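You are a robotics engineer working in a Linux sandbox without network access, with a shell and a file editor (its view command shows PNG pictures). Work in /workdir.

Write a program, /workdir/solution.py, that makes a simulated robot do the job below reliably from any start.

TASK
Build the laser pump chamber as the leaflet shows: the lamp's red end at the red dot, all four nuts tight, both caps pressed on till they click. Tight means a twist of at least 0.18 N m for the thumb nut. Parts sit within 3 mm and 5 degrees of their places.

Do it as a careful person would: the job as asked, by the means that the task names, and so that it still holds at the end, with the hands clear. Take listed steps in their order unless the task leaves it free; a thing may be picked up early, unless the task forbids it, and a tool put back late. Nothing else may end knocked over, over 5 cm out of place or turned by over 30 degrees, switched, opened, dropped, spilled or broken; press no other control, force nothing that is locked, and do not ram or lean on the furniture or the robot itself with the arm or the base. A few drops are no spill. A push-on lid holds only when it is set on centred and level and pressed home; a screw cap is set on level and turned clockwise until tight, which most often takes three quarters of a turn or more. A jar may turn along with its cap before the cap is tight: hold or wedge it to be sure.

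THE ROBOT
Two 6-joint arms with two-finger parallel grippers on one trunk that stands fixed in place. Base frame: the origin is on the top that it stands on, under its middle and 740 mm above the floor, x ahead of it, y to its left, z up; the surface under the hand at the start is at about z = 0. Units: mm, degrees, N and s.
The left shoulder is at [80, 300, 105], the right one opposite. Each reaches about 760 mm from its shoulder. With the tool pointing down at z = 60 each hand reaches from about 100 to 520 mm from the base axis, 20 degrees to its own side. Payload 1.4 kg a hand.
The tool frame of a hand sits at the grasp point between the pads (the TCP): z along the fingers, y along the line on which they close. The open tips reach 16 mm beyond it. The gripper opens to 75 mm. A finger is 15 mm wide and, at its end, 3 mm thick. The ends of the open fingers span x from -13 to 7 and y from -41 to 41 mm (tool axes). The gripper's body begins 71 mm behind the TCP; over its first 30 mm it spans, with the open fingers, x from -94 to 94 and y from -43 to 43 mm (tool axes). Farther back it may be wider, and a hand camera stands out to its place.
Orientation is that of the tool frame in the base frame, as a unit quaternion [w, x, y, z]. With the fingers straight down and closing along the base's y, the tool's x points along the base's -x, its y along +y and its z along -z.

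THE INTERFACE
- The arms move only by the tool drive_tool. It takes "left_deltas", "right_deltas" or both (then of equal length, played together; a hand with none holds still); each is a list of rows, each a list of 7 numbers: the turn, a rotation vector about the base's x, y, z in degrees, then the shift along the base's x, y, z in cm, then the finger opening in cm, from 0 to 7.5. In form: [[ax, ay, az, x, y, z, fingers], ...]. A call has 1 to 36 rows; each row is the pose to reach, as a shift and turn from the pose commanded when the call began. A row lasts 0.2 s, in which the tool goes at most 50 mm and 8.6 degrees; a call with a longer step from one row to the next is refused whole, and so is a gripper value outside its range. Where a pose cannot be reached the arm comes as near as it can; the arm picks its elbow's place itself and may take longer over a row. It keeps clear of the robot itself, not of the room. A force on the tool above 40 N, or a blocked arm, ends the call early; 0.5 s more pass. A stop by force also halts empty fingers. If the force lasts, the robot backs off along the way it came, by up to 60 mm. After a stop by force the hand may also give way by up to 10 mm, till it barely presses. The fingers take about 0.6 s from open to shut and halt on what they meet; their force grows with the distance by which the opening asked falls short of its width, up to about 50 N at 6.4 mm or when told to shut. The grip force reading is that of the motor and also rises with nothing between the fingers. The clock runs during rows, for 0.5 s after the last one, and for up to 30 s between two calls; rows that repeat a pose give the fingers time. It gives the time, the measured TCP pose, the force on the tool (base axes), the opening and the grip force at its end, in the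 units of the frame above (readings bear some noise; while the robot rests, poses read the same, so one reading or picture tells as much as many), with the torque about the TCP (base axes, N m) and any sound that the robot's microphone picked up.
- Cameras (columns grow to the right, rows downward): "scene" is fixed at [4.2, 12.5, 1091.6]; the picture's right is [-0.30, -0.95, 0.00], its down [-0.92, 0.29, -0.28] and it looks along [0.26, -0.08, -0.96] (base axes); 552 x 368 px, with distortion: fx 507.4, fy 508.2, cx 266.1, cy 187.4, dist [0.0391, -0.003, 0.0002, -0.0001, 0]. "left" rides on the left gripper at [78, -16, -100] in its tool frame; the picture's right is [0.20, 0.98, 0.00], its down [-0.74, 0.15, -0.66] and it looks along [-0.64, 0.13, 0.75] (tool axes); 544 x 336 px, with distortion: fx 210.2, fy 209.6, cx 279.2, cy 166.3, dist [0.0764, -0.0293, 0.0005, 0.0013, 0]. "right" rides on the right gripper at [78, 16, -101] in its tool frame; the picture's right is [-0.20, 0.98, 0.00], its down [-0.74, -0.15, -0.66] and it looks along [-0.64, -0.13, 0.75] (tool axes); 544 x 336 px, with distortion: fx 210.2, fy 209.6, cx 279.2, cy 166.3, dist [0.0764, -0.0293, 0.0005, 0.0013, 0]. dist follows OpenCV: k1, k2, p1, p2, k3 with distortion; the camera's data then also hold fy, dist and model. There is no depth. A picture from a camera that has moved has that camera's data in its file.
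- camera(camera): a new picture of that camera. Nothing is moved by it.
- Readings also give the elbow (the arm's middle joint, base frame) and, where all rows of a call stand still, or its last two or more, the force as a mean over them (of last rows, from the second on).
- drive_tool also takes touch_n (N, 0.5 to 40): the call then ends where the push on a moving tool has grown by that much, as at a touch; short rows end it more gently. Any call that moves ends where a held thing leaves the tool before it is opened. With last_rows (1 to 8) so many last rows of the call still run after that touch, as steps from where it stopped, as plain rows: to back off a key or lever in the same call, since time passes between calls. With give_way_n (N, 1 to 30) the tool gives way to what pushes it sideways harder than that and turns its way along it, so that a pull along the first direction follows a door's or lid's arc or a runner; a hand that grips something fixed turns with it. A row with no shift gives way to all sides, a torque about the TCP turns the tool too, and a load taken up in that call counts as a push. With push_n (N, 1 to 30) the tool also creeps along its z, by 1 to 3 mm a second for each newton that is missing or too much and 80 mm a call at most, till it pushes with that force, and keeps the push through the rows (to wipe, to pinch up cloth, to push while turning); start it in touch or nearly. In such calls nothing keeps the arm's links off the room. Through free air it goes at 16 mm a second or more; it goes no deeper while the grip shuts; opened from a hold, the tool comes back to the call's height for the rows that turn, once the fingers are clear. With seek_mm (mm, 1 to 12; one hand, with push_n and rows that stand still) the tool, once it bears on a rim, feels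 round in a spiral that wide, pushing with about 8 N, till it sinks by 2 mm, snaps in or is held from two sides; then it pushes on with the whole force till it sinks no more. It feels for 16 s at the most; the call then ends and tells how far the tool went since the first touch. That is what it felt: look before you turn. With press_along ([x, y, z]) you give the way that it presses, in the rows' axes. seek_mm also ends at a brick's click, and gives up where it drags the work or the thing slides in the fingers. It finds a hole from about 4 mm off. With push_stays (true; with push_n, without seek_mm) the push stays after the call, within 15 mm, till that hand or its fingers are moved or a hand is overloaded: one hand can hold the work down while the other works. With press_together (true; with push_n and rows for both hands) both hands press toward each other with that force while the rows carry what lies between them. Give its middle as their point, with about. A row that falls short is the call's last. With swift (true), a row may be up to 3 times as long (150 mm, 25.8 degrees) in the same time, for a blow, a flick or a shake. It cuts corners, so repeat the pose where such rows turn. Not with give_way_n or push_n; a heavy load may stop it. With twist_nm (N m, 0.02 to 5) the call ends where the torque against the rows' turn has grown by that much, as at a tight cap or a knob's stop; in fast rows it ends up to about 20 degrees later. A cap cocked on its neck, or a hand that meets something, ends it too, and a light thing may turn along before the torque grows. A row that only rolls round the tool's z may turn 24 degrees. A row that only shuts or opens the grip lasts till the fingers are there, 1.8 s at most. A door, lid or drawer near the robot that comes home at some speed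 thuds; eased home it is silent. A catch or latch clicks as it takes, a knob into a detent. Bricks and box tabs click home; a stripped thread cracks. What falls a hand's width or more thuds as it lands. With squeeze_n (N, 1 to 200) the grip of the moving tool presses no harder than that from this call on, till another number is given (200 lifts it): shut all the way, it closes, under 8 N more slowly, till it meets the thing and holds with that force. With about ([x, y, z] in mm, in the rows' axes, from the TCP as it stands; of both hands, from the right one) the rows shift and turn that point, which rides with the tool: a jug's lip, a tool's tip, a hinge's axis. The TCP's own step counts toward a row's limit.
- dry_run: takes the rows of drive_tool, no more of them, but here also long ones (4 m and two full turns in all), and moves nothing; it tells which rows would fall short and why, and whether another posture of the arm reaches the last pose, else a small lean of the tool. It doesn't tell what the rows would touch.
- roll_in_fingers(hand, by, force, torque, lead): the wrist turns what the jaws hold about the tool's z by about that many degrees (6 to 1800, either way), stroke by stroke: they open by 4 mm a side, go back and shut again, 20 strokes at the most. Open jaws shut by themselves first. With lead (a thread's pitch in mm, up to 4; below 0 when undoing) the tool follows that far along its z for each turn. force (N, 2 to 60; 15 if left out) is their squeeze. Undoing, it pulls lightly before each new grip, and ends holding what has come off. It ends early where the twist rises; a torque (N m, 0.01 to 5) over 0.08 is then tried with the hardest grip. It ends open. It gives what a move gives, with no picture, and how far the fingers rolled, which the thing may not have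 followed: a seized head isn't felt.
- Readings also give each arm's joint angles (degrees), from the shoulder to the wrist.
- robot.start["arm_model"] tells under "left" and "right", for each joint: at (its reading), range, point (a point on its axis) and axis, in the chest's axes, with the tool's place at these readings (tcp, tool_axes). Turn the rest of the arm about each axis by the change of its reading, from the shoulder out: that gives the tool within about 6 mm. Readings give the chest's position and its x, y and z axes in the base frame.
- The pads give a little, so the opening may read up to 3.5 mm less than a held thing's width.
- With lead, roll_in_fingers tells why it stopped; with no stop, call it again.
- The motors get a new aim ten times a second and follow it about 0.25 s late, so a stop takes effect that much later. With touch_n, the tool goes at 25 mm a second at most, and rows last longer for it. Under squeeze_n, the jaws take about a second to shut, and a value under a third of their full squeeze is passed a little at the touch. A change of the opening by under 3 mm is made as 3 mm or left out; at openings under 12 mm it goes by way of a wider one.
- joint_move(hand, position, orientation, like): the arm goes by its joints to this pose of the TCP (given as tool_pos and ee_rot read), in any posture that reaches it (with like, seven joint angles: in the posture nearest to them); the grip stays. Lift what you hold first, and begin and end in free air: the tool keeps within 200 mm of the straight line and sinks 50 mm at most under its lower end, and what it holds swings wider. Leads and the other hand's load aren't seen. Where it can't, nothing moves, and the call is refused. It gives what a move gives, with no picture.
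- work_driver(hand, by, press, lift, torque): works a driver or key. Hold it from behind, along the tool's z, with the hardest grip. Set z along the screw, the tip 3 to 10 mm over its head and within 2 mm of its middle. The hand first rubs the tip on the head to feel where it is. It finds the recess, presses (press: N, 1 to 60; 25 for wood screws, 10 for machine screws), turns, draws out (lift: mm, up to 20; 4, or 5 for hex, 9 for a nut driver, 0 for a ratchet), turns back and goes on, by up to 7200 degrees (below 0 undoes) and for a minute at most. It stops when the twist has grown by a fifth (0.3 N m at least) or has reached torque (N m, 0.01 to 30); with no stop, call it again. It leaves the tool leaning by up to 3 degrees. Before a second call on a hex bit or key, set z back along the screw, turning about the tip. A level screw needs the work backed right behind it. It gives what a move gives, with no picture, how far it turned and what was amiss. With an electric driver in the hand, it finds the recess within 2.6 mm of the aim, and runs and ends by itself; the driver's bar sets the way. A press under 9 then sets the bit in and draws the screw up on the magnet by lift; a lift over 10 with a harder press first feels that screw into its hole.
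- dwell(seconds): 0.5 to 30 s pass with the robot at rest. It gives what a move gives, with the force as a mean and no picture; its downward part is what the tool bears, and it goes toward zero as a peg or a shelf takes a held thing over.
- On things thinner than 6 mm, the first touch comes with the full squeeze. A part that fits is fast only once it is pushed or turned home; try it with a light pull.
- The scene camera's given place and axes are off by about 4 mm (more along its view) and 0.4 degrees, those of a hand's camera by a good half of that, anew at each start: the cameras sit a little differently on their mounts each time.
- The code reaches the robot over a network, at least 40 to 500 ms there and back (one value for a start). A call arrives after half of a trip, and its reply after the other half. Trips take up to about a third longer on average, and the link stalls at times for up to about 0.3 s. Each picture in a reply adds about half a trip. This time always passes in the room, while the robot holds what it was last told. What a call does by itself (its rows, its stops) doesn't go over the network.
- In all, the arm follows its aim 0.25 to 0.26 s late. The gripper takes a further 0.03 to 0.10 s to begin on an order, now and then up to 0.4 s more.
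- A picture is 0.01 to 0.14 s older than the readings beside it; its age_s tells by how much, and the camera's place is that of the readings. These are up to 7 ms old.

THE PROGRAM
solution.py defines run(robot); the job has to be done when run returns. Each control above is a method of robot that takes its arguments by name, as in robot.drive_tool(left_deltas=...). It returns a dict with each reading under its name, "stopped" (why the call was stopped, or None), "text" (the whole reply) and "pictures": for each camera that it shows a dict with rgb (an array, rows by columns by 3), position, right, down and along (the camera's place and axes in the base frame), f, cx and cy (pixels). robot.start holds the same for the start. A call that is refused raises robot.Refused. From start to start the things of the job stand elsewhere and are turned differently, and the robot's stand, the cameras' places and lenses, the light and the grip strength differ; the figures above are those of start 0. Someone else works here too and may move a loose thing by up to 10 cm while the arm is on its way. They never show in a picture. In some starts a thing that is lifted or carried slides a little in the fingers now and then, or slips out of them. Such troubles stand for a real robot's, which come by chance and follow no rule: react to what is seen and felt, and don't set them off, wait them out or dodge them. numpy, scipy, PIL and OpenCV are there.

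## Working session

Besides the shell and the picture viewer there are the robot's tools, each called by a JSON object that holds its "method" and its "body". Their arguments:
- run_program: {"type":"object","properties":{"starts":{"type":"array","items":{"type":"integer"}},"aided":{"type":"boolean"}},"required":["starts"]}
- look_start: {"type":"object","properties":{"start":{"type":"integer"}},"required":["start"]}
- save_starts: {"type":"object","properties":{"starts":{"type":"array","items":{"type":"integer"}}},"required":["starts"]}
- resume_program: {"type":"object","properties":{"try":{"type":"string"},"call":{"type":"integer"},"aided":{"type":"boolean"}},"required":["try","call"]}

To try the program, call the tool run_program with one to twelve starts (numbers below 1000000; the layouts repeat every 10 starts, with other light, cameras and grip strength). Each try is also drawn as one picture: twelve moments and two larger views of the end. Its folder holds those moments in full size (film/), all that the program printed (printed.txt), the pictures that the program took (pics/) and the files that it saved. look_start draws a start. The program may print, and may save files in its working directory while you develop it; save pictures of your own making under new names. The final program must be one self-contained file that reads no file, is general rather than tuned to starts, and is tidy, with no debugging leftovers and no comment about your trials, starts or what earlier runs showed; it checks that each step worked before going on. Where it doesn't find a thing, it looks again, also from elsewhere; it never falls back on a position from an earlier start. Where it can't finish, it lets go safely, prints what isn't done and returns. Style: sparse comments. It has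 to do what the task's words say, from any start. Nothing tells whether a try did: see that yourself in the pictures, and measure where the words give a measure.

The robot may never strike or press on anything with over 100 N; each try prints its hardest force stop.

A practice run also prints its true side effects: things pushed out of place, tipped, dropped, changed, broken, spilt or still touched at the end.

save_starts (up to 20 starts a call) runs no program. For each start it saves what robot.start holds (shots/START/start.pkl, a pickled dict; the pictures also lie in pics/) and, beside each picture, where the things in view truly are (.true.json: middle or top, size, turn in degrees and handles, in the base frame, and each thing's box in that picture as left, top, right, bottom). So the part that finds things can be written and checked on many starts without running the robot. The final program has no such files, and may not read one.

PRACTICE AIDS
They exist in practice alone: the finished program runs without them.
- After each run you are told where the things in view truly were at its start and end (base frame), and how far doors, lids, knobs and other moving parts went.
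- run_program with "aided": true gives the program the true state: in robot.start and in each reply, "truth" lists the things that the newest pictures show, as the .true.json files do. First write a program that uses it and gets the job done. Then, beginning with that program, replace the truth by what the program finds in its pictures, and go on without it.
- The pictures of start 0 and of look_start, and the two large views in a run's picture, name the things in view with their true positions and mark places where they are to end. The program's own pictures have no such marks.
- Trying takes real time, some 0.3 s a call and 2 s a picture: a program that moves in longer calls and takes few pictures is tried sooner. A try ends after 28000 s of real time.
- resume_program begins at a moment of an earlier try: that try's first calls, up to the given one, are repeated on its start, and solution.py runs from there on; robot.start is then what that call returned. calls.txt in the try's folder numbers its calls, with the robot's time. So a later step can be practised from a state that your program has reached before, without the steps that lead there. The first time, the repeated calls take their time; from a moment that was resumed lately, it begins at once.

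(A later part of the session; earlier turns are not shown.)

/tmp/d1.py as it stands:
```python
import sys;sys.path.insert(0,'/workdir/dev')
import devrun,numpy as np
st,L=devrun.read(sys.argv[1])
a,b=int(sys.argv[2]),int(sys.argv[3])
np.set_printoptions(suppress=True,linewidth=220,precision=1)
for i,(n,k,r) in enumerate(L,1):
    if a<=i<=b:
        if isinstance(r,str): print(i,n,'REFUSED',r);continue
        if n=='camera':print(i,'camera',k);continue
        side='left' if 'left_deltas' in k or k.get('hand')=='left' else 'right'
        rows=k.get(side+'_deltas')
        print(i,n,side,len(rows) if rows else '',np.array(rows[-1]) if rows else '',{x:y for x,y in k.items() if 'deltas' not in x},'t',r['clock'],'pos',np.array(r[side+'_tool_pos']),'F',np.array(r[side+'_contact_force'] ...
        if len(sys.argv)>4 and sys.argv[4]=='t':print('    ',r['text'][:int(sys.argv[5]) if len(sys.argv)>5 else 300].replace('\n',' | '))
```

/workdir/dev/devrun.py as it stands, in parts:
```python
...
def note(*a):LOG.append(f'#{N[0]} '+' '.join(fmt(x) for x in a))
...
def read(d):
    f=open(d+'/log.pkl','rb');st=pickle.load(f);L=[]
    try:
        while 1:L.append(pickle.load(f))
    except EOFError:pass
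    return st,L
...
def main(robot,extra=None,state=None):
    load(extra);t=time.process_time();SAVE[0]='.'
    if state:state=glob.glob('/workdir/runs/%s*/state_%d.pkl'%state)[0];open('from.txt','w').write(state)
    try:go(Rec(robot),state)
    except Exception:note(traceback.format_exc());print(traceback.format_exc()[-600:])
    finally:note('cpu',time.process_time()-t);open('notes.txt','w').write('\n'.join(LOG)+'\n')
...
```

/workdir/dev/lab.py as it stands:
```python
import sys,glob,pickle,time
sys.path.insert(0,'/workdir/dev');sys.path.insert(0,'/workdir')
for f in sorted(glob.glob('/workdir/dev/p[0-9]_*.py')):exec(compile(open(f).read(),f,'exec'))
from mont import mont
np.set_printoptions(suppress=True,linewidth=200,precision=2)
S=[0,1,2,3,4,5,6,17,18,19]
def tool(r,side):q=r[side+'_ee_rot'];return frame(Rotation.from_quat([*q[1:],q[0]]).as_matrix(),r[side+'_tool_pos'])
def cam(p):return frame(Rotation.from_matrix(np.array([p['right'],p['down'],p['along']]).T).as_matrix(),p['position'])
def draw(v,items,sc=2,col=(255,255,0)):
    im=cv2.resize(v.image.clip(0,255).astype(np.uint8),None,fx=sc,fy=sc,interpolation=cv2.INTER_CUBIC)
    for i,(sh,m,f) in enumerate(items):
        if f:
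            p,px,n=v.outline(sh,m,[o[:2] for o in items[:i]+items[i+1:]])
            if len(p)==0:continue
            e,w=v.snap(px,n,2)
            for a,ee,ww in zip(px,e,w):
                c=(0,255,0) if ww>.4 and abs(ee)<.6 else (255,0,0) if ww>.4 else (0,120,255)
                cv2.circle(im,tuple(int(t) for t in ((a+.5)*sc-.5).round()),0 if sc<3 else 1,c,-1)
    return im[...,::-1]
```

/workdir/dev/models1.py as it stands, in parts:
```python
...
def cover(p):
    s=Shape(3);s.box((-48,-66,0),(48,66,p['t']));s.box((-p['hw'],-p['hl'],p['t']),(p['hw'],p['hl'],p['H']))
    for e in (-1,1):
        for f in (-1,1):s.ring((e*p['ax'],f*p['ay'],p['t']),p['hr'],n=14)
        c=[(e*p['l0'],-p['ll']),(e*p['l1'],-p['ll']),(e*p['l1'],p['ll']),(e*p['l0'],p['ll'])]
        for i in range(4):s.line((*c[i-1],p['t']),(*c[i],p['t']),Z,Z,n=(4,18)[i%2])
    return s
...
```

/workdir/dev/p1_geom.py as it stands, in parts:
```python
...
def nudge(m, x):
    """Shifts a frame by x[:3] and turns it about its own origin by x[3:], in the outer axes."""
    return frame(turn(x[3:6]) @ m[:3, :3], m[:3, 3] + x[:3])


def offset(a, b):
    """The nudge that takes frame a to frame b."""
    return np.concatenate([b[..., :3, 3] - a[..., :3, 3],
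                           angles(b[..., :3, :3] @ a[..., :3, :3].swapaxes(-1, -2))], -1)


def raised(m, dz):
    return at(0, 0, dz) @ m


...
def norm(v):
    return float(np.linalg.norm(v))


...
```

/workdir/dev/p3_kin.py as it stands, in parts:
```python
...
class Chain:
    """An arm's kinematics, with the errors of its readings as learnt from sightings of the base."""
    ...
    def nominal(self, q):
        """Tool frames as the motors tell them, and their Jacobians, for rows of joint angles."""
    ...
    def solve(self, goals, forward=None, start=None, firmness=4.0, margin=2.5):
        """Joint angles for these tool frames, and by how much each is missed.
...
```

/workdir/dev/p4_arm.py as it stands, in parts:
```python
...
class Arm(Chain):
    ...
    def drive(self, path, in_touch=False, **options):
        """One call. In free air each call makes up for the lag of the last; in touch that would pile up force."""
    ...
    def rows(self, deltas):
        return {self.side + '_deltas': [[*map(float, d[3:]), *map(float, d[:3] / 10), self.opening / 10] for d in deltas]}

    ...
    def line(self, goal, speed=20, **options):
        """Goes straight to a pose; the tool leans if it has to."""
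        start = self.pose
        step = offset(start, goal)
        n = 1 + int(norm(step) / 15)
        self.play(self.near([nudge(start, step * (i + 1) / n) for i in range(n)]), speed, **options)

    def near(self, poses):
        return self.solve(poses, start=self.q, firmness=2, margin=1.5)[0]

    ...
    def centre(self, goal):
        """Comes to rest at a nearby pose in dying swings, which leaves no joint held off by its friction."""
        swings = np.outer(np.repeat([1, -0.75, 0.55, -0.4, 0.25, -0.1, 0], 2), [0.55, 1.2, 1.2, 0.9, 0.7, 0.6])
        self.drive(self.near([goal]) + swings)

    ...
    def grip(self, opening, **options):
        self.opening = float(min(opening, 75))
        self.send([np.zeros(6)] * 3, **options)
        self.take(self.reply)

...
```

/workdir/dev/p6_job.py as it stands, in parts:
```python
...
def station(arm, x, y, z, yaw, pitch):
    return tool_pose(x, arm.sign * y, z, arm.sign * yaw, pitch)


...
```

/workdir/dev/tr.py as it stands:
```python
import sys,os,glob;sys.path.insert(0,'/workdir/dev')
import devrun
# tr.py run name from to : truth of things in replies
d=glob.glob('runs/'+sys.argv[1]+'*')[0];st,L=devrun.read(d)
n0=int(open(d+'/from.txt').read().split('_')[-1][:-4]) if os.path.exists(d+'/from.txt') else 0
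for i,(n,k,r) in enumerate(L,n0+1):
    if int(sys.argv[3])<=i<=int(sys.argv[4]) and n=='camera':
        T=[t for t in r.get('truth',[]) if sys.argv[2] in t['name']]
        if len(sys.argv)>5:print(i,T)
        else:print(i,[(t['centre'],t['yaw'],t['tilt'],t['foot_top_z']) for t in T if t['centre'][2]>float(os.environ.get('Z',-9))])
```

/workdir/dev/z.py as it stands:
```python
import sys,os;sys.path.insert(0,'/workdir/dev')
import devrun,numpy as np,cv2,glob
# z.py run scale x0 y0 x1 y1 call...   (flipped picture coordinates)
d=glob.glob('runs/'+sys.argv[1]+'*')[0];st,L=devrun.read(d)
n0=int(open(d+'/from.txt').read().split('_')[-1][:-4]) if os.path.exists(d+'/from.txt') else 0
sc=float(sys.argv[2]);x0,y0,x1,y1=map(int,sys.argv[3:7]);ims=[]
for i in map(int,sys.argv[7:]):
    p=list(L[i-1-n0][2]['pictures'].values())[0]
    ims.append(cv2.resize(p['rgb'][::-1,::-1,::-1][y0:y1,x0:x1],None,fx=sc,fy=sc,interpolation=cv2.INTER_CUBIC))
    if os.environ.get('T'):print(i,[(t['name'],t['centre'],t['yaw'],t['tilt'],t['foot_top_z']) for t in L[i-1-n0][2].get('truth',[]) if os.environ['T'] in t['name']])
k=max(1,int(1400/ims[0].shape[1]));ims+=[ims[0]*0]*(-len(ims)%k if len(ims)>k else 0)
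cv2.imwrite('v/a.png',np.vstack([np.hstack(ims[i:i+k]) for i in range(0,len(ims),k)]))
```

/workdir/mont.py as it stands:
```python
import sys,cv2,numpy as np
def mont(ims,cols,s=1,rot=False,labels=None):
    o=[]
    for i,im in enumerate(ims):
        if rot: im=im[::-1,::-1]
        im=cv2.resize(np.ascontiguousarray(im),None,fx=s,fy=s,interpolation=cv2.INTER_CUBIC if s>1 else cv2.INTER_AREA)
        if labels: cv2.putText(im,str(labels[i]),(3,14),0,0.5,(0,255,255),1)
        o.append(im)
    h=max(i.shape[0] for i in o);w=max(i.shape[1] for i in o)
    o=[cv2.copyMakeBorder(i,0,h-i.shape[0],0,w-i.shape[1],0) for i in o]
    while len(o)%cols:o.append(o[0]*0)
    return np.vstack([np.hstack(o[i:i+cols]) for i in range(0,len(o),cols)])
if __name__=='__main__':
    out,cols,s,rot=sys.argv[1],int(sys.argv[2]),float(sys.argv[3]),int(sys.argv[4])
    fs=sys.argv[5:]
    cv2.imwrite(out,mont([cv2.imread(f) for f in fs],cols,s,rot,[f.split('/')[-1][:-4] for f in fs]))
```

{"method": "resume_program", "body": {"try": "016_start18", "call": 900, "aided": true}}

```text
start 18: the program ran to its end; ended at 2935 s after 99 calls; force stops 1, the hardest at 40 N; side effects: head nut is still touched; picture: runs/017_start18/film.png
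truly, at the start (base frame, mm): tube saddle middle [206.0, -105.0, 12.0], turned -109.0 degrees; tube clamp middle [349.0, -267.0, 9.0], turned -113.0 degrees; tube saddle middle [235.0, -182.0, 12.0], turned -101.0 degrees; tube clamp middle [335.0, -345.0, 9.0], turned -122.0 degrees; flat reflector middle [449.0, 198.0, 7.0], turned 28.0 degrees; arched reflector middle [461.0, 327.0, 15.0], turned 5.0 degrees; laser rod middle [339.0, 270.0, 20.0], turned -104.0 degrees; arc lamp middle [292.0, 281.0, 20.0], turned -104.0 degrees; chamber cover middle [471.0, -267.0, 13.0], turned -90.0 degrees; thumb nut middle [496.0, 6.0, 8.0], turned -105.0 degrees; thumb nut middle [437.0, -11.0, 8.0], turned -92.0 degrees; thumb nut middle [468.0, -58.0, 8.0], turned -82.0 degrees; thumb nut middle [353.0, -170.0, 8.0], turned -58.0 degrees; blue port cap middle [434.0, 41.0, 11.0], turned -105.0 degrees; orange port cap middle [442.0, 112.0, 11.0], turned -99.0 degrees; tube rest middle [316.0, 275.0, 10.0], turned -104.0 degrees
truly, at the end (base frame, mm): tube saddle middle [332.0, -54.0, 32.0], turned -90.0 degrees; tube clamp middle [333.0, -54.0, 53.0], turned -90.0 degrees; flat reflector middle [333.0, 0.0, 27.0], turned -90.0 degrees; laser rod middle [346.0, -1.0, 44.0], turned 90.0 degrees; arc lamp middle [320.0, 1.0, 44.0], turned -90.0 degrees; chamber cover middle [333.0, -1.0, 75.0], turned -90.0 degrees; thumb nut middle [496.0, 6.0, 8.0], turned -105.0 degrees; thumb nut middle [437.0, -11.0, 8.0], turned -92.0 degrees; thumb nut middle [468.0, -58.0, 8.0], turned -82.0 degrees; thumb nut middle [369.0, -54.0, 77.0], turned -45.0 degrees; blue port cap middle [363.0, 107.0, 32.0], turned -90.0 degrees; orange port cap middle [363.0, -107.0, 33.0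], turned -90.0 degrees; pump chamber leaflet middle [632.0, 0.0, 133.0], turned -90.0 degrees; tube rest middle [316.0, 274.0, 10.0], turned -107.0 degrees
orange cap: the left arm was held up on its way
```

```bash
cd /workdir && cat runs/017*/notes.txt | cut -c1-420; Z=40 python3 dev/tr.py 017 nut 900 960;Z=20 python3 dev/tr.py 017 cap 940 1060
```

```text
#902 arrived [-0.1 -0.2 0.5 -0.1 -0.3 -0.1] [-1.7 -0.7 -1.5]
#906 grip 30 0.20 29.80 [-0.04, 0.1, 0.03]
#907   turned [-1.3 0.8 -0.4 -0.0 0.1 1.2] [0.03, 0.17, -0.05] [0.6 0.0 0.6] stopped in row 3 (right hand): the torque grew by the amount asked; the commanded pose is now the measured one []
#911 grip 30 0.25 29.60 [-0.01, 0.08, -0.02]
#912   turned [-1.2 1.5 -0.7 0.2 0.2 1.6] [-0.02, 0.07, 0.01] [1.5 -0.3 0.1] stopped in row 3 (right hand): the torque grew by the amount asked; the commanded pose is now the measured one []
#916 grip 200 0.25 50.60 [0.02, 0.19, -0.03]
#917   turned [-0.9 1.9 -0.2 0.1 0.1 1.0] [-0.04, 0.04, -0.05] [0.4 0.0 0.6] stopped in row 3 (right hand): the torque grew by the amount asked; the commanded pose is now the measured one []
#921 grip 200 0.30 51.60 [-0.02, 0.17, -0.04]
#922   turned [-1.3 1.4 -0.1 0.2 0.0 1.2] [-0.02, -0.12, -0.08] [-0.3 0.9 -0.7] stopped in row 3 (right hand): the torque grew by the amount asked; the commanded pose is now the measured one []
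#926 grip 200 0.40 51.00 [0.0, 0.23, -0.04]
#927   turned [-1.5 1.2 0.1 0.1 0.1 1.5] [-0.04, 0.22, -0.08] [0.8 1.0 0.1] stopped in row 3 (right hand): the torque grew by the amount asked; the commanded pose is now the measured one []
#931 grip 200 None 51.00 [0.01, 0.13, -0.04]
#932   turned 3 [-0.8 0.8 0.1 0.0 0.0 0.7] [0.03, 0.25, 0.27] [2.8 0.4 1.1] None []
#933   turned 6 [-0.8 1.3 0.2 0.2 0.1 2.9] [0.08, 0.28, 0.36] [0.4 -0.7 -0.5] None []
#934   turned 9 [-1.3 1.3 0.3 0.2 0.1 5.8] [-0.01, 0.14, 0.4] [0.1 -1.1 0.8] None []
#935   turned 12 [-1.1 0.8 0.4 0.2 0.2 8.7] [0.01, 0.18, 0.41] [-0.3 -1.5 -0.3] None []
#936   turned 15 [-1.0 1.4 0.3 0.2 0.2 11.3] [0.07, 0.16, 0.5] [-0.3 -1.2 0.4] None []
#937   turned 18 [-0.9 0.9 -0.3 0.3 0.2 14.2] [0.12, 0.14, 0.54] [-0.7 -2.6 1.0] None []
#938   turned 21 [-1.4 0.9 0.1 0.1 0.2 16.8] [-0.01, 0.28, 0.51] [1.8 -0.7 0.9] None []
#939   turned 24 [-1.5 0.7 -0.2 0.2 0.2 20.3] [0.03, 0.22, 0.55] [-0.1 -1.6 -0.5] None []
#940   turned 27 [-1.1 0.3 0.0 0.1 0.4 23.0] [-0.06, 0.03, 0.51] [-0.7 -1.1 -0.3] None []
#943 CHECKPOINT
#944 arrived [-2.6 -1.5 -0.4 -0.1 0.0 0.3] [1.9 -0.1 0.4]
#945 plan blue cap 3.22 left 5.05 [-1.2 0.7 22.4] -30.00 -15.99
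#946 arrived [-0.6 -1.0 -1.6 0.3 0.0 -0.5] [-1.6 1.8 -1.3]
#947 refit blue cap 0.72 1.00 0.83 [-0.7 -0.0 -1.2 -0.0 -0.1 0.0]
#949 down [1.1 0.6 -0.0 -0.0 0.1 0.1] None [2.3 -1.2 0.7]
#950 refit blue cap 0.73 1.00 0.86 [-0.4 -0.7 -0.2 0.0 0.0 0.0]
#950 settled [0.7 -0.1 -0.2 -0.0 0.1 0.1] None [2.3 -1.2 0.7]
#951 gripped 16.90 43.10 None [-0.7 -1.4 -0.4]
#953 hold blue cap 0.77 [-0.4 0.0 0.1 0.0 -0.3 -0.0] (0.55 0.97) 16.90
#954 arrived [-0.1 1.1 -0.4 -0.1 -0.6 0.6] [2.0 -0.7 0.7]
#955 hold blue cap 0.78 [-0.1 0.2 0.2 0.0 -0.2 -0.0] (0.55 0.97) 16.90
#955 base 0.84 [1.8 -0.4 -0.8 -0.1 -0.2 0.5]
#956 hover [0.3 -0.4 -18.7 0.1 0.1 -0.1]
#957 down 14.00 [-0.2 -0.7 -11.3 0.3 0.4 -0.5] [0.0 -0.4 -0.5] False
#958 rub 14.00 [0.1 -0.3 -6.2 0.2 0.4 -0.3] [0.0 0.0 -1.4] False
#959 down 6 [-0.7 -0.7 -3.6 0.2 0.6 -0.6] [-0.9 0.5 0.4] False
#960 home [-0.8 -1.2 -4.9 0.4 0.5 -0.3] [-0.6 0.5 0.8]
#962 press [0.2 -0.2 2.6 1.4 2.1 -0.4] [0.5 -0.4 20.1] None ip_force: 0.1
right_joint angles: [-8.5, 10.2, 0.0, 93.6, 76.1, 87.5, -7.9]
right_elbow: [126.0, -310.0, 365.1]
left joints allow a turn about the tool's z of: [140.0, -100.0]
chest position: [-0.1, 0.0, 104.9]
chest axes: [[1.0, 0.0, 0.0002], [0.0, 1.0, 0.0001], [-0.0002, -0.0001, 1.0]]
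heard: snap
#965 open [-1.2 1.0 6.9 3.2 4.9 -0.5] None [-1.7 1.4 20.6]
#968 refit blue cap 0.64 1.00 0.92 [-1.7 -2.9 -0.3 0.3 -0.5 0.0]
#968 placed blue cap 0.64 [-1.6 -3.0 -0.3 0.3 -0.5 -0.0]
#968 CHECKPOINT
#969 plan orange cap 6.72 left 20.04 [-4.7 2.7 22.9] -29.99 -0.99
#970 arrived [2.2 12.1 6.3 0.7 -0.3 1.2] [-0.5 -0.7 -0.1]
#970 PRINT orange cap: the left arm was held up on its way
#971 plan orange cap 6.72 left 20.04 [-4.7 2.7 22.9] -29.99 -0.99
#972 arrived [0.1 -0.3 4.7 0.2 -0.7 0.4] [0.7 0.0 -1.2]
#973 refit orange cap 0.84 1.00 0.89 [-0.3 -0.1 -0.5 -0.0 -0.1 0.0]
#975 down [0.2 0.0 -3.6 0.1 0.3 -0.1] None [-0.6 -0.3 0.5]
#976 refit orange cap 0.69 1.00 0.88 [-0.2 0.9 -1.5 -0.0 -0.1 0.0]
#978 settled [-0.5 0.4 0.0 -0.0 0.1 -0.0] None [-0.7 -0.5 0.5]
#979 gripped 16.90 43.80 None [-0.7 0.2 -0.4]
#981 hold orange cap 0.81 [-1.0 0.1 -0.3 0.1 1.7 -0.0] (0.55 0.75) 16.90
#982 arrived [-0.6 -0.7 -2.8 -0.2 0.2 0.3] [1.1 -0.1 0.7]
#983 hold orange cap 0.86 [-0.0 0.1 0.2 0.0 0.6 -0.0] (0.55 0.87) 16.90
#983 base 0.82 [0.2 0.2 -1.1 0.1 0.4 -0.1]
#986 hover [0.2 0.2 -19.2 0.1 0.1 -0.2]
#987 down 14.00 [-0.4 2.2 -13.5 0.4 0.3 -0.0] [0.3 0.4 0.7] False
#988 rub 14.00 [-2.2 1.5 -11.7 0.5 0.5 0.1] [0.0 -0.1 0.9] False
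#989 rub 14.00 [-1.3 0.7 -5.9 -0.0 0.0 0.2] [2.8 -2.8 0.4] False
#990 down 6 [-2.2 -0.2 -2.2 0.0 -0.0 -0.1] [0.4 -2.5 -0.2] False
#991 home [-1.6 -0.6 -3.0 0.2 0.1 0.1] [1.6 -1.2 -0.4]
#993 press [-0.9 -0.1 2.8 2.0 2.2 0.3] [-0.6 0.6 15.7] None r_gap: 39.6
right_grip_force: 0.0
right_joint angles: [-8.5, 10.1, 0.0, 93.7, 76.1, 87.5, -7.9]
right_elbow: [124.8, -309.8, 365.1]
left joints allow a turn about the tool's z of: [170.0, -60.0]
chest position: [-0.1, 0.0, 104.9]
chest axes: [[1.0, 0.0, 0.0002], [0.0, 1.0, 0.0], [-0.0002, 0.0, 1.0]]
#996 open [-3.7 0.4 3.3 4.2 4.7 1.0] stopped in row 1 (left hand): the force on the tool passed its limit at 40 N (the readings are from after the stop); the commanded pose is now the measured one [0.3 -0.5 1.8]
#999 base 0.81 [1.7 2.6 -0.6 0.3 0.1 0.2]
#999 refit orange cap 0.66 1.00 0.91 [0.8 0.6 0.8 0.0 -0.5 0.0]
#999 placed orange cap 0.66 [0.8 0.6 0.8 0.0 -0.5 -0.0]
#999 CHECKPOINT
#999 cpu 3.05
908 [([369.0, -54.0, 77.0], -31.0, 0, [70.0, 85.0])]
913 [([369.0, -54.0, 77.0], -31.0, 0, [70.0, 85.0])]
918 [([369.0, -54.0, 77.0], -31.0, 0, [70.0, 85.0])]
923 [([369.0, -54.0, 77.0], -31.0, 0, [70.0, 85.0])]
928 [([369.0, -54.0, 77.0], -32.0, 0, [70.0, 85.0])]
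941 [([369.0, -54.0, 77.0], -45.0, 0, [70.0, 85.0])]
947 [([369.0, -54.0, 77.0], -45.0, 0, [70.0, 85.0])]
950 [([369.0, -54.0, 77.0], -45.0, 0, [70.0, 85.0])]
953 [([369.0, -54.0, 77.0], -45.0, 0, [70.0, 85.0])]
955 [([369.0, -54.0, 77.0], -45.0, 0, [70.0, 85.0])]
941 []
947 []
950 []
953 [([436.0, 40.0, 40.0], -105.0, 1, [29.0, 51.0])]
955 [([362.0, 106.0, 57.0], -92.0, 1, [46.0, 69.0])]
961 [([363.0, 107.0, 38.0], -90.0, 1, [27.0, 49.0])]
963 [([363.0, 107.0, 32.0], -90.0, 1, [21.0, 43.0])]
968 [([363.0, 107.0, 32.0], -90.0, 0, [21.0, 43.0])]
973 [([363.0, 107.0, 32.0], -90.0, 0, [21.0, 43.0])]
976 [([363.0, 107.0, 32.0], -90.0, 0, [21.0, 43.0])]
981 [([363.0, 107.0, 32.0], -90.0, 0, [21.0, 43.0]), ([442.0, 114.0, 33.0], -99.0, 1, [22.0, 44.0])]
983 [([363.0, 107.0, 32.0], -90.0, 0, [21.0, 43.0]), ([361.0, -107.0, 61.0], -70.0, 2, [50.0, 72.0])]
992 [([363.0, 107.0, 32.0], -90.0, 0, [21.0, 43.0]), ([363.0, -107.0, 35.0], -70.0, 2, [24.0, 46.0])]
994 [([363.0, 107.0, 32.0], -90.0, 0, [21.0, 43.0]), ([363.0, -107.0, 33.0], -70.0, 4, [21.0, 45.0])]
999 [([363.0, 107.0, 32.0], -90.0, 0, [21.0, 43.0]), ([363.0, -107.0, 33.0], -90.0, 0, [22.0, 44.0])]
```

```bash
cd /workdir && python3 dev/d1.py runs/017_start18 960 971 q | cut -c1-400;python3 dev/d1.py runs/017_start18 991 998 q | cut -c1-400; python3 - <<'E'
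import sys;sys.path.insert(0,'dev')
import devrun
st,L=devrun.read('runs/017_start18')
for i,(n,k,r) in enumerate(L,901):
    if isinstance(r,dict) and ('heard' in r['text'] or 'reach' in r['text']):print(i,n,[l for l in r['text'].split('\n') if not l.startswith(('left_','right_','chest','clock'))], [k for k in r if not k.startswith(('left_','right_','chest'))])
E
```

```text
960 drive_tool left 15 [-0.  -0.2  0.   0.  -0.   0.2  0. ] {} t 2860.3 pos [361.  108.3  48.7] F [-0.6  0.5  0.8] M [-0.02, 0.01, 0.0] gap 16.9 q [30.4 24.9  0.  91.  59.  89.2 14.2]  
961 camera {'camera': 'left'}
962 drive_tool left 10 [0. 0. 0. 0. 0. 0. 0.] {'push_n': 25, 'press_along': [-0.016228344339991176, -0.026728857729163356, -0.9995109849343711]} t 2864.0 pos [359.8 106.7  41.2] F [ 0.5 -0.4 20.1] M [0.24, 0.24, -0.02] gap 16.9 q [30.7 23.4  0.  94.7 54.8 89.2 14.3]  {'heard': 'snap'}
963 camera {'camera': 'left'}
964 drive_tool left 2 [-1.3 -2.   0.4  0.   0.1 -0.5  0. ] {} t 2866.1 pos [360.  107.6  40.5] F [-2.7  2.  19.9] M [0.28, 0.13, -0.06] gap 16.9 q [30.5 21.   0.  98.2 51.1 89.1 14.3]  
965 drive_tool left 3 [0.  0.  0.  0.  0.  0.  2.6] {'squeeze_n': 200} t 2867.9 pos [362.  106.8  36. ] F [-1.7  1.4 20.6] M [0.34, 0.02, 0.0] gap 25.9 q [30.5 21.3  0.  98.9 49.7 89.3 14.5]  
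966 drive_tool left 3 [-0.1 -0.1 -0.1 -0.  -0.   3.1  2.6] {} t 2869.5 pos [359.4 108.1  37.3] F [-2.1  3.   2.7] M [0.01, -0.03, -0.01] gap 25.9 q [30.6 21.6  0.  98.1 51.3 89.3 14.6]  
967 drive_tool left 3 [0.  0.  0.  0.  0.  0.  7.5] {} t 2871.3 pos [362.  120.4  38.2] F [0.1 5.6 5.2] M [-0.44, -0.04, 0.09] gap 74.5 q [29.3 22.1  0.  97.2 53.3 90.8 14.5]  
968 camera {'camera': 'left'}
969 dry every row is in reach
970 drive_tool left 8 [ -5.1 -12.  -16.2   7.8  -0.5   2.2   4.8] {} t 2875.7 pos [437.  101.7  54.2] F [-0.5 -0.7 -0.1] M [-0.02, 0.02, 0.02] gap 47.5 q [26.7 26.1  0.  88.4 45.2 86.1 -4.9]  
971 dry every row is in reach
991 drive_tool left 15 [ 0.2  0.1 -0.  -0.   0.  -0.   0. ] {} t 2923.0 pos [ 356.  -106.    45.6] F [ 1.6 -1.2 -0.4] M [0.04, 0.01, -0.01] gap 16.9 q [ 55.4  49.9   0.   50.7  66.2 106.   51.2]  
992 camera {'camera': 'left'}
993 drive_tool left 10 [0. 0. 0. 0. 0. 0. 0.] {'push_n': 25, 'press_along': [-0.027011248168402793, -0.006812977981188331, -0.9996119125957897]} t 2926.8 pos [ 355.3 -106.6   40.5] F [-0.6  0.6 15.7] M [0.15, 0.07, 0.02] gap 16.9 q [ 55.7  45.8   0.   59.6  58.5 106.7  51. ]  
994 camera {'camera': 'left'}
995 drive_tool left 2 [-2.1 -2.2 -0.2  0.2  0.  -0.4  0. ] {} t 2928.9 pos [ 356.7 -105.4   39.6] F [-3.4  3.5 15.7] M [0.25, 0.21, 0.02] gap 16.9 q [ 55.8  42.6   0.   65.9  52.7 107.3  50.2]  
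996 drive_tool left 3 [0.  0.  0.  0.  0.  0.  2.6] {'squeeze_n': 200} t 2930.1 pos [ 358.3 -107.3   40.1] F [ 0.3 -0.5  1.8] M [0.11, -0.02, -0.02] gap 25.9 q [ 55.8  42.4   0.   66.3  51.6 107.5  50.3] stopped in row 1 (left hand): the force on the tool passed its limit at 40 N (the readings are from after the  {'stops so far': '1, the hardest at 40 N', 'stopped in row 1 (left hand)': 'the force
997 drive_tool left 3 [0.1 0.1 0.1 0.1 0.1 3.  2.6] {} t 2931.7 pos [ 358.7 -105.8   64.3] F [-1.5  0.8 -0.8] M [0.03, -0.04, -0.01] gap 25.9 q [ 55.6  42.4   0.   60.8  57.6 107.4  50.3]  {'stops so far': '1, the hardest at 40 N'}
998 drive_tool left 3 [0.  0.  0.  0.  0.  0.  7.5] {} t 2933.6 pos [ 358.6 -112.6   70.8] F [-1.  -0.2 -0.3] M [0.05, -0.04, -0.01] gap 74.9 q [ 55.8  42.3   0.   59.6  57.4 106.7  50.3]  {'stops so far': '1, the hardest at 40 N'}
945 dry_run ['every row is in reach'] ['stopped', 'text', 'every row is in reach', 'truth', 'pictures']
962 drive_tool ["left joints allow a turn about the tool's z of: [140.0, -100.0]", 'heard: snap'] ['stopped', 'text', 'clock', "left joints allow a turn about the tool's z of", 'heard', 'truth', 'pictures']
969 dry_run ['every row is in reach'] ['stopped', 'text', 'every row is in reach', 'truth', 'pictures']
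971 dry_run ['every row is in reach'] ['stopped', 'text', 'every row is in reach', 'truth', 'pictures']
```

```bash
cd /workdir && python3 dev/z.py 017 1.25 0 0 544 336 961 963 968 992 994 999
```

```text
(no output)
```

View /workdir/v/a.png

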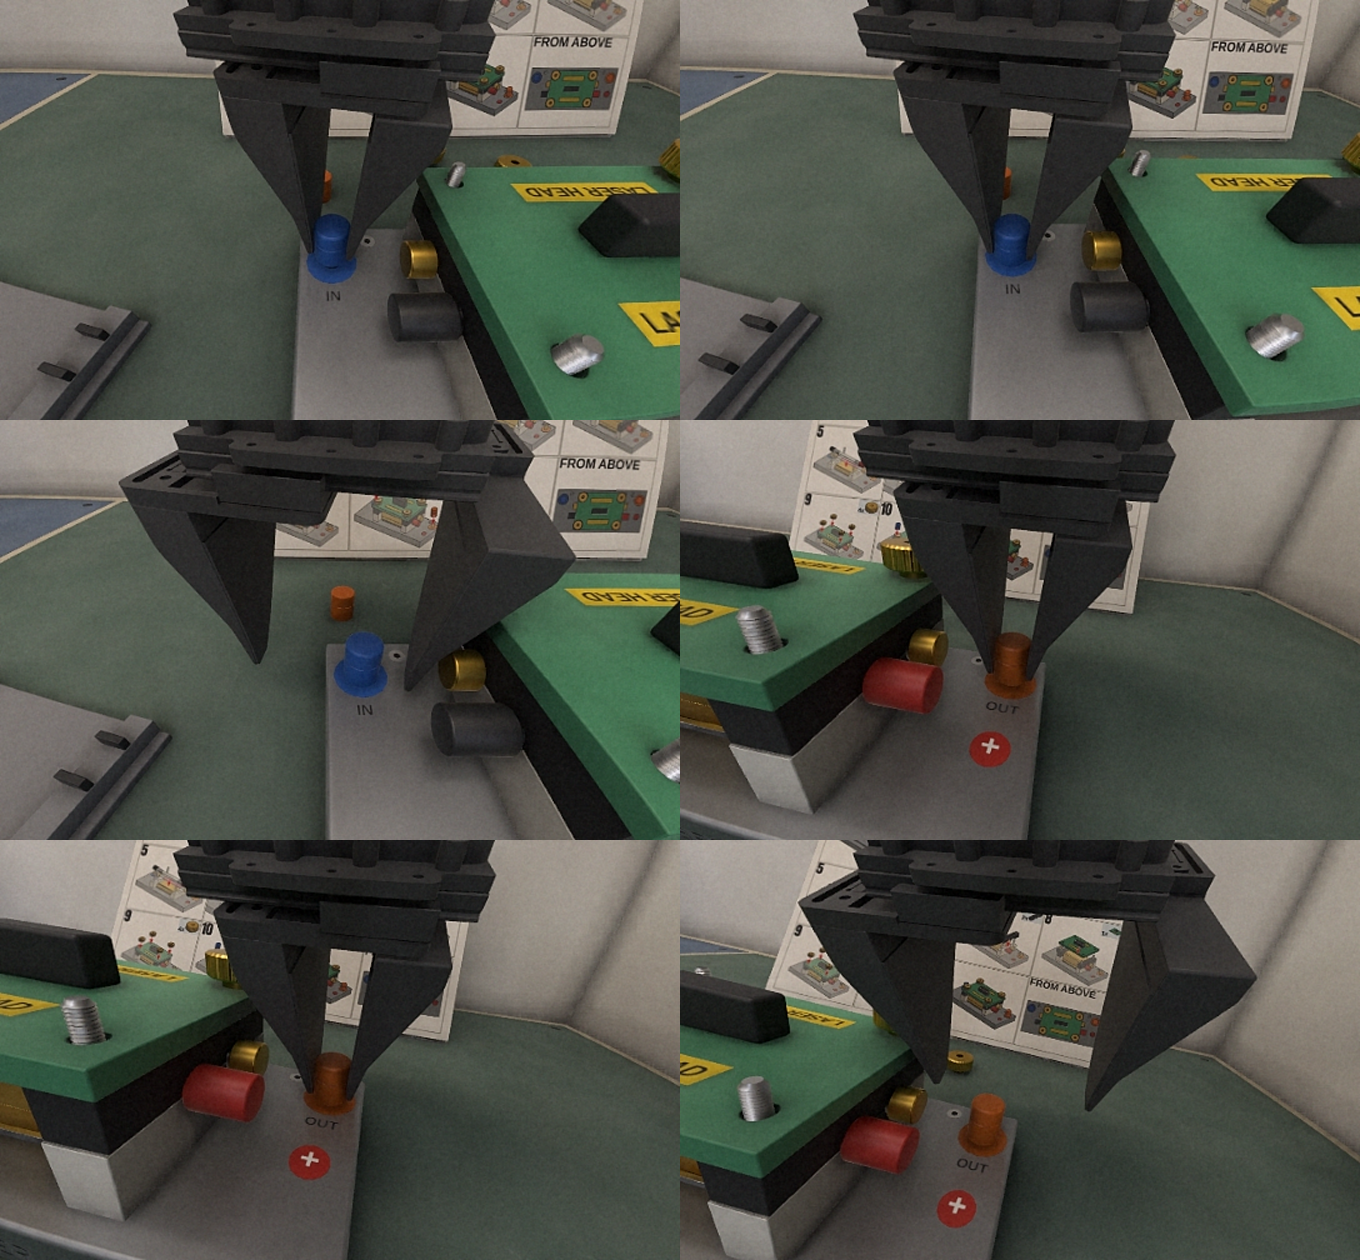

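```bash
cd /workdir && cat > /tmp/k.py <<'E'
exec(open('/workdir/dev/lab.py').read())
import devrun
for d in ['011_start18','016_start18','017_start18','013_start0','013_start2','014_start0','015_start0','010_start0','009_start3']:
    st,L=devrun.read('runs/'+d)
    st0=devrun.read('runs/005_start'+d.split('start')[1])[0]
    for side in ('left','right'):
        ch=Chain(st0,side);prev=None;X=[];Y=[]
        def state(r):
            T=tool(r,side);q=ch.solve([T],ch.nominal,np.array(r[side+'_joint angles'])[ch.joints],margin=-20)[0][0]
            J=ch.nominal(q[None])[1][0].copy();J[:3]*=180/np.pi/1000
            return T,q,J.T@np.r_[r[side+'_contact_force'],r[side+'_moment']]
        for n,k,r in L:
            if n!='drive_tool' or isinstance(r,str):continue
            cur=state(r);rows=k.get(side+'_deltas')
            if prev and rows and not r['stopped'] and 'push_n' not in k and 'reach' not in r['text']:
                dd=np.array(rows[-1]);dl=np.r_[dd[3:6]*10,dd[:3]]
                if norm(dl)<35:
                    qc=ch.solve([nudge(prev[0],dl)],ch.nominal,prev[1],margin=-20)[0][0]
                    X.append(qc-cur[1]);Y.append(cur[2]-prev[2])
            prev=cur if 'push_n' not in k else None
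        X=np.radians(X);Y=np.array(Y)
        if len(X)>10:
            K=(X*Y).sum(0)/(X*X).sum(0);print(d,side,len(X),'K',K,'res',(Y-K*X).std(0),'tau',Y.std(0))
E
OMP_NUM_THREADS=1 python3 /tmp/k.py
```

```text
Traceback (most recent call last):
  File "/tmp/k.py", line 7, in <module>
    ch=Chain(st0,side);prev=None;X=[];Y=[]
  File "/workdir/dev/p3_kin.py", line 14, in __init__
    model = start['arm_model'][side]
            ~~~~~^^^^^^^^^^^^^
TypeError: tuple indices must be integers or slices, not str
```

```bash
cd /workdir && sed -i "s/\[1\])\[0\]$/[1])[0][0]/" /tmp/k.py && OMP_NUM_THREADS=1 python3 /tmp/k.py
```

```text
011_start18 left 292 K [-24.58 -27.3  -57.59  21.85  -2.47   1.47] res [0.32 0.76 0.75 0.53 0.14 0.08] tau [0.33 0.79 0.97 0.57 0.14 0.08]
011_start18 right 289 K [-13.09 -17.53 -61.08  27.33  -2.98  -4.78] res [0.32 0.84 0.82 0.57 0.14 0.09] tau [0.32 0.85 1.09 0.65 0.14 0.1 ]
016_start18 right 154 K [-22.24   6.74 -36.59  17.74  -6.12  -3.2 ] res [0.32 0.44 0.8  0.6  0.13 0.09] tau [0.32 0.44 0.83 0.61 0.14 0.09]
017_start18 left 29 K [-40.82 -63.55 -52.66   3.36  -2.1    5.48] res [0.45 1.16 1.06 0.81 0.16 0.11] tau [0.49 1.31 1.35 0.81 0.16 0.11]
017_start18 right 31 K [-20.15  -5.96  39.38 -37.27 -14.81  -8.05] res [0.26 0.42 0.68 0.48 0.11 0.07] tau [0.26 0.42 0.69 0.49 0.11 0.13]
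013_start0 right 14 K [ -6.95 -17.12 -22.24  -0.22  -7.45  -1.58] res [0.16 0.44 0.65 0.42 0.08 0.06] tau [0.16 0.45 0.66 0.42 0.08 0.06]
013_start2 right 17 K [ 22.45  12.02 -71.92  24.98  -2.33  -1.18] res [0.27 0.67 0.42 0.3  0.14 0.06] tau [0.27 0.68 0.83 0.38 0.14 0.06]
014_start0 left 78 K [-23.86 -17.87 -68.12  26.16   6.5   -1.71] res [0.24 0.7  0.76 0.57 0.12 0.09] tau [0.24 0.71 0.93 0.6  0.12 0.09]
014_start0 right 44 K [-18.14 -38.25 -60.5   20.35  -8.24  -4.13] res [0.29 0.6  0.8  0.59 0.14 0.1 ] tau [0.29 0.65 0.96 0.61 0.14 0.1 ]
015_start0 right 88 K [-13.98   0.44 -42.24  14.75   5.44  -5.78] res [0.26 0.4  0.63 0.48 0.13 0.08] tau [0.27 0.4  0.67 0.49 0.13 0.08]
010_start0 left 61 K [-22.8    4.57 -49.21  18.24  -6.69   2.67] res [0.25 0.56 0.65 0.53 0.13 0.07] tau [0.26 0.56 0.76 0.55 0.13 0.07]
010_start0 right 34 K [ 23.88 -38.82 -21.17   5.15  -1.51 -13.12] res [0.23 0.56 0.98 0.67 0.12 0.1 ] tau [0.24 0.6  1.   0.67 0.12 0.11]
009_start3 left 70 K [ -1.57  22.54 -37.49  31.69  -2.16  -2.11] res [0.24 0.35 0.8  0.6  0.11 0.09] tau [0.24 0.4  0.88 0.65 0.11 0.09]
009_start3 right 70 K [ -5.88  24.17 -64.02  39.25   4.46  -1.8 ] res [0.27 0.35 0.76 0.6  0.12 0.09] tau [0.27 0.39 0.87 0.64 0.12 0.09]
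```

```bash
cd /workdir && python3 - <<'E'
s=open('/tmp/k.py').read()
s=s.replace("X.append(qc-cur[1]);Y.append(cur[2]-prev[2])","X.append(qc-cur[1]);Y.append(cur[2]-prev[2])\n                    if np.abs(Y[-1]/[1,1,1,.8,.3,.2]).max()>2.2:print(d,side,'dq',X[-1],'dtau',Y[-1],'K',(-Y[-1]/np.radians(X[-1])).round())")
s=s[:s.index("        X=np.radians(X)")]
s=s.replace("'009_start3']","'009_start3','007_start18','008_start18','009_start0','009_start18','010_start18']").replace("norm(dl)<35","norm(dl)<60")
open('/tmp/k2.py','w').write(s)
E
OMP_NUM_THREADS=1 python3 /tmp/k2.py | head -40
```

```text
011_start18 left dq [-0.03 -0.22  1.19 -1.03 -0.05 -0.02] dtau [-0.17 -1.75 -2.35 -1.04 -0.23  0.15] K [-345. -466.  113.  -58. -260.  397.]
011_start18 left dq [ 0.02  0.83  0.59 -0.75 -0.03  0.03] dtau [ 0.35 -2.22 -1.66 -0.04 -0.12  0.01] K [-1096.   154.   160.    -3.  -192.   -26.]
011_start18 left dq [-0.01  0.77  1.23 -1.56  0.02  0.02] dtau [-0.14 -2.38 -2.72 -0.99  0.23 -0.15] K [-619.  176.  127.  -37. -703.  414.]
011_start18 left dq [ 0.1  -0.22  1.03 -0.83  0.26  0.21] dtau [ 0.06 -1.03 -2.23 -1.66  0.04 -0.14] K [ -37. -269.  124. -115.   -9.   38.]
011_start18 left dq [-0.11  0.26 -0.71  0.48 -0.06  0.21] dtau [-0.63  1.81  3.35  2.22  0.07  0.2 ] K [-338. -396.  270. -267.   66.  -56.]
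011_start18 left dq [-0.15 -1.39 -1.01  0.3  -0.38 -0.29] dtau [-0.43  3.51  3.01  0.82  0.27  0.08] K [-160.  145.  170. -156.   40.   16.]
011_start18 left dq [-0.1   0.83  0.98 -1.27 -0.38  0.1 ] dtau [ 0.26 -2.42 -2.15 -0.56  0.22 -0.04] K [148. 166. 125. -25.  33.  23.]
011_start18 left dq [-0.09  0.63  1.11 -1.39  0.29  0.17] dtau [-0.15 -2.38 -2.11 -0.46  0.25 -0.12] K [-95. 218. 109. -19. -50.  40.]
011_start18 left dq [ 0.04  0.47 -1.03  0.59 -0.12  0.42] dtau [ 0.16  1.33  2.21  1.35 -0.23  0.26] K [-220. -163.  123. -130. -110.  -35.]
011_start18 right dq [ 0.05 -0.07  0.34 -0.31 -0.27  0.25] dtau [-0.32 -0.52 -2.08 -1.83 -0.02  0.16] K [ 339. -456.  349. -335.   -4.  -38.]
011_start18 right dq [-0.02  1.27  0.41 -0.95  0.05  0.01] dtau [-0.3  -2.21 -1.84 -0.31  0.04  0.08] K [-774.   99.  255.  -18.  -47. -405.]
011_start18 right dq [-0.01  0.05  0.16 -0.27  0.07  0.19] dtau [ 0.09 -0.99 -2.8  -2.29 -0.19  0.24] K [ 345. 1160.  997. -481.  165.  -73.]
011_start18 right dq [-0.08  0.11 -0.08  0.05  0.07  0.18] dtau [ 0.16  0.74  2.37  1.98  0.05 -0.18] K [  124.  -402.  1772. -2499.   -41.    59.]
011_start18 right dq [-0.05  0.3   1.54 -1.54 -0.14 -0.05] dtau [-0.13 -2.2  -2.24 -0.76 -0.1   0.09] K [-162.  418.   83.  -28.  -39.  105.]
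011_start18 right dq [-0.13  0.16 -0.89  0.83 -0.07 -0.1 ] dtau [-0.23  1.08  2.2   1.48  0.13 -0.23] K [-107. -380.  141. -102.   97. -132.]
011_start18 right dq [-0.06  0.16 -0.37  0.62 -0.25 -0.22] dtau [-0.19  1.1   2.38  1.63 -0.01 -0.27] K [-189. -386.  370. -150.   -3.  -70.]
011_start18 right dq [-0.01  0.2   1.49 -1.48 -0.04 -0.08] dtau [-0.64 -2.58 -3.52 -1.81  0.42  0.27] K [-4758.   758.   136.   -70.   656.   193.]
011_start18 right dq [ 0.29 -0.87 -0.44  0.58  0.39  0.13] dtau [ 0.08  1.89  2.61  1.33 -0.21 -0.16] K [ -15.  125.  339. -131.   30.   70.]
011_start18 right dq [-0.11  0.55  1.44 -1.57 -0.15 -0.01] dtau [ 0.44 -2.72 -2.7  -0.92 -0.05  0.13] K [ 242.  282.  108.  -33.  -19. 1325.]
011_start18 right dq [ 0.07 -1.5  -0.91  0.04  0.24 -0.23] dtau [-0.04  2.49  2.49  0.86 -0.15 -0.08] K [   38.    95.   157. -1337.    36.   -21.]
011_start18 right dq [-0.04  0.15  0.74 -0.9  -0.01 -0.04] dtau [ 0.25 -2.45 -2.18 -0.64 -0.08  0.12] K [ 341.  959.  169.  -41. -622.  159.]
011_start18 right dq [ 0.01  0.04  1.23 -1.18 -0.12  0.02] dtau [-0.43 -3.17 -2.87 -0.71  0.22  0.12] K [3554. 4981.  134.  -34.  101. -394.]
011_start18 right dq [-0.05  0.95 -1.08  0.97 -0.01  0.07] dtau [ 0.92  2.35  3.18  1.7  -0.35 -0.19] K [ 1074.  -141.   169.  -100. -1826.   164.]
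011_start18 right dq [-0.04 -0.39  1.38 -0.92  0.01  0.07] dtau [ 0.02 -2.08 -2.53 -1.41 -0.24  0.16] K [  28. -307.  105.  -88. 2353. -128.]
011_start18 right dq [-0.06  0.19 -1.11  1.34 -0.12  0.08] dtau [ 0.07  2.02  2.84  1.7   0.18 -0.25] K [  64. -622.  147.  -73.   84.  173.]
011_start18 right dq [ 0.03 -0.11 -0.82  0.89 -0.02  0.16] dtau [-0.05  1.96  2.48  1.09  0.13 -0.11] K [  86. 1036.  173.  -70.  397.   39.]
016_start18 right dq [-0.04 -0.05  0.1  -0.1  -0.03  0.12] dtau [ 0.38 -0.87 -2.88 -2.29 -0.12 -0.26] K [  604.  -922.  1637. -1250.  -238.   129.]
016_start18 right dq [-0.04  0.14 -0.12  0.03 -0.29 -0.02] dtau [-0.35 -1.25 -2.35 -1.54 -0.08  0.32] K [ -477.   513. -1102.  2623.   -16.   956.]
017_start18 left dq [ 0.02 -2.1  -4.12  4.85 -0.05 -0.08] dtau [-0.39  5.93  4.51  0.1   0.17 -0.07] K [1075.  162.   63.   -1.  194.  -51.]
017_start18 left dq [-0.13  0.43 -0.27  0.2  -0.22 -0.29] dtau [-0.73  1.73  2.54  2.05  0.21 -0.33] K [-321. -232.  546. -580.   55.  -65.]
017_start18 left dq [-0.05 -0.39  1.17 -0.56  0.03  0.11] dtau [-0.1  -1.83 -2.54 -1.99  0.09  0.26] K [-112. -272.  124. -202. -152. -131.]
017_start18 right dq [-0.09 -0.12 -0.29  0.19 -0.04  0.14] dtau [-0.51 -1.25 -2.69 -1.97  0.21 -0.27] K [-313. -612. -523.  578.  287.  109.]
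017_start18 right dq [ 0.05  0.02 -0.06 -0.07  0.01 -3.24] dtau [-0.34  0.1   0.24  0.15 -0.03  0.48] K [ 417. -334.  246.  124.  156.    9.]
014_start0 left dq [-0.15 -0.21  0.48 -0.34  0.19 -0.11] dtau [-0.28 -1.54 -2.38 -2.18 -0.09  0.37] K [-103. -423.  286. -364.   27.  183.]
014_start0 left dq [-0.1  -0.26 -0.95  1.06  0.01  0.18] dtau [ 0.49  2.05  2.57  0.91  0.01 -0.14] K [275. 460. 155. -49. -66.  46.]
014_start0 left dq [ 0.12  0.22 -0.58  0.34  0.19  0.18] dtau [-0.07  2.31  3.41  1.97 -0.31  0.31] K [  34. -604.  339. -333.   94.  -99.]
014_start0 right dq [-0.04  0.12 -1.    0.72 -0.06  0.19] dtau [ 0.53  1.49  2.24  1.31 -0.07 -0.14] K [ 710. -698.  128. -104.  -75.   41.]
010_start0 left dq [-0.11  0.11 -0.32  0.14 -0.1  -0.11] dtau [ 0.57  0.43  1.81  1.85 -0.26 -0.22] K [ 285. -228.  320. -732. -152. -116.]
010_start0 right dq [ 0.03 -1.2  -0.9   0.7  -0.24 -0.23] dtau [ 0.59  2.35  2.32  0.8  -0.19  0.09] K [-1151.   113.   148.   -66.   -45.    21.]
009_start3 right dq [ 0.05  0.13 -0.13  0.13 -0.33 -0.11] dtau [ 0.6   1.18  2.84  1.97 -0.1  -0.22] K [-654. -503. 1281. -877.  -17. -112.]Traceback (most recent call last):
  File "/tmp/k2.py", line 4, in <module>
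    st,L=devrun.read('runs/'+d)
         ~~~~~~~~~~~^^^^^^^^^^^
  File "/workdir/dev/devrun.py", line 58, in read
    f=open(d+'/log.pkl','rb');st=pickle.load(f);L=[]
FileNotFoundError: [Errno 2] No such file or directory: 'runs/008_start18/log.pkl'
```

```bash
cd /workdir
cat > dev/x1.py <<'E'
import pickle
def run(robot):
    rng=np.random.default_rng(1);out=[]
    for side in ('right','left'):
        arm=Arm(robot,side)
        arm.line(station(arm,332,0,115,0,3),35);arm.grip(0)
        for i in range(10):
            p=station(arm,332,0,16+20.2+12,rng.uniform(-25,25),rng.uniform(0,22))
            arm.line(p);arm.centre(p)
            arm.line(raised(p,-19),10);arm.line(raised(arm.pose,1.5));p=arm.pose
            arm.centre(raised(p,6))
            q=arm.near([p])[0];arm.drive(np.array([q,q]));q0=arm.q
            jac=arm.nominal(q[None])[1][0];tau=-np.degrees(jac[2])/1000
            K=np.array([100,150,100,14,12,8])*np.exp(rng.normal(size=6)*.2*(i>1))
            dq=np.degrees(20*tau/K)
            sw=np.outer(np.repeat([1,-0.75,0.55,-0.4,0.25,-0.1,0],2),[.3,.7,.7,.6,.4,.3])
            arm.drive(np.vstack([q+np.outer(np.linspace(0,1,8),dq),q+dq+sw]),in_touch=True)
            out.append((side,q,dq,arm.q,arm.force,jac,arm.stopped));note(side,K,dq,offset(p,arm.pose),arm.force,arm.stopped)
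            arm.drive(q+np.outer(np.linspace(1,0,4),dq),in_touch=True)
            arm.line(raised(p,12))
        arm.line(station(arm,332,0,115,0,3));arm.line(station(arm,*PARK),35)
    pickle.dump(out,open('k.pkl','wb'))
E
cat > solution.py <<'E'
import sys;sys.path.insert(0,'/workdir/dev')
import devrun
def run(robot):devrun.main(robot,'/workdir/dev/x1.py')
E
```

```text
(no output)
```

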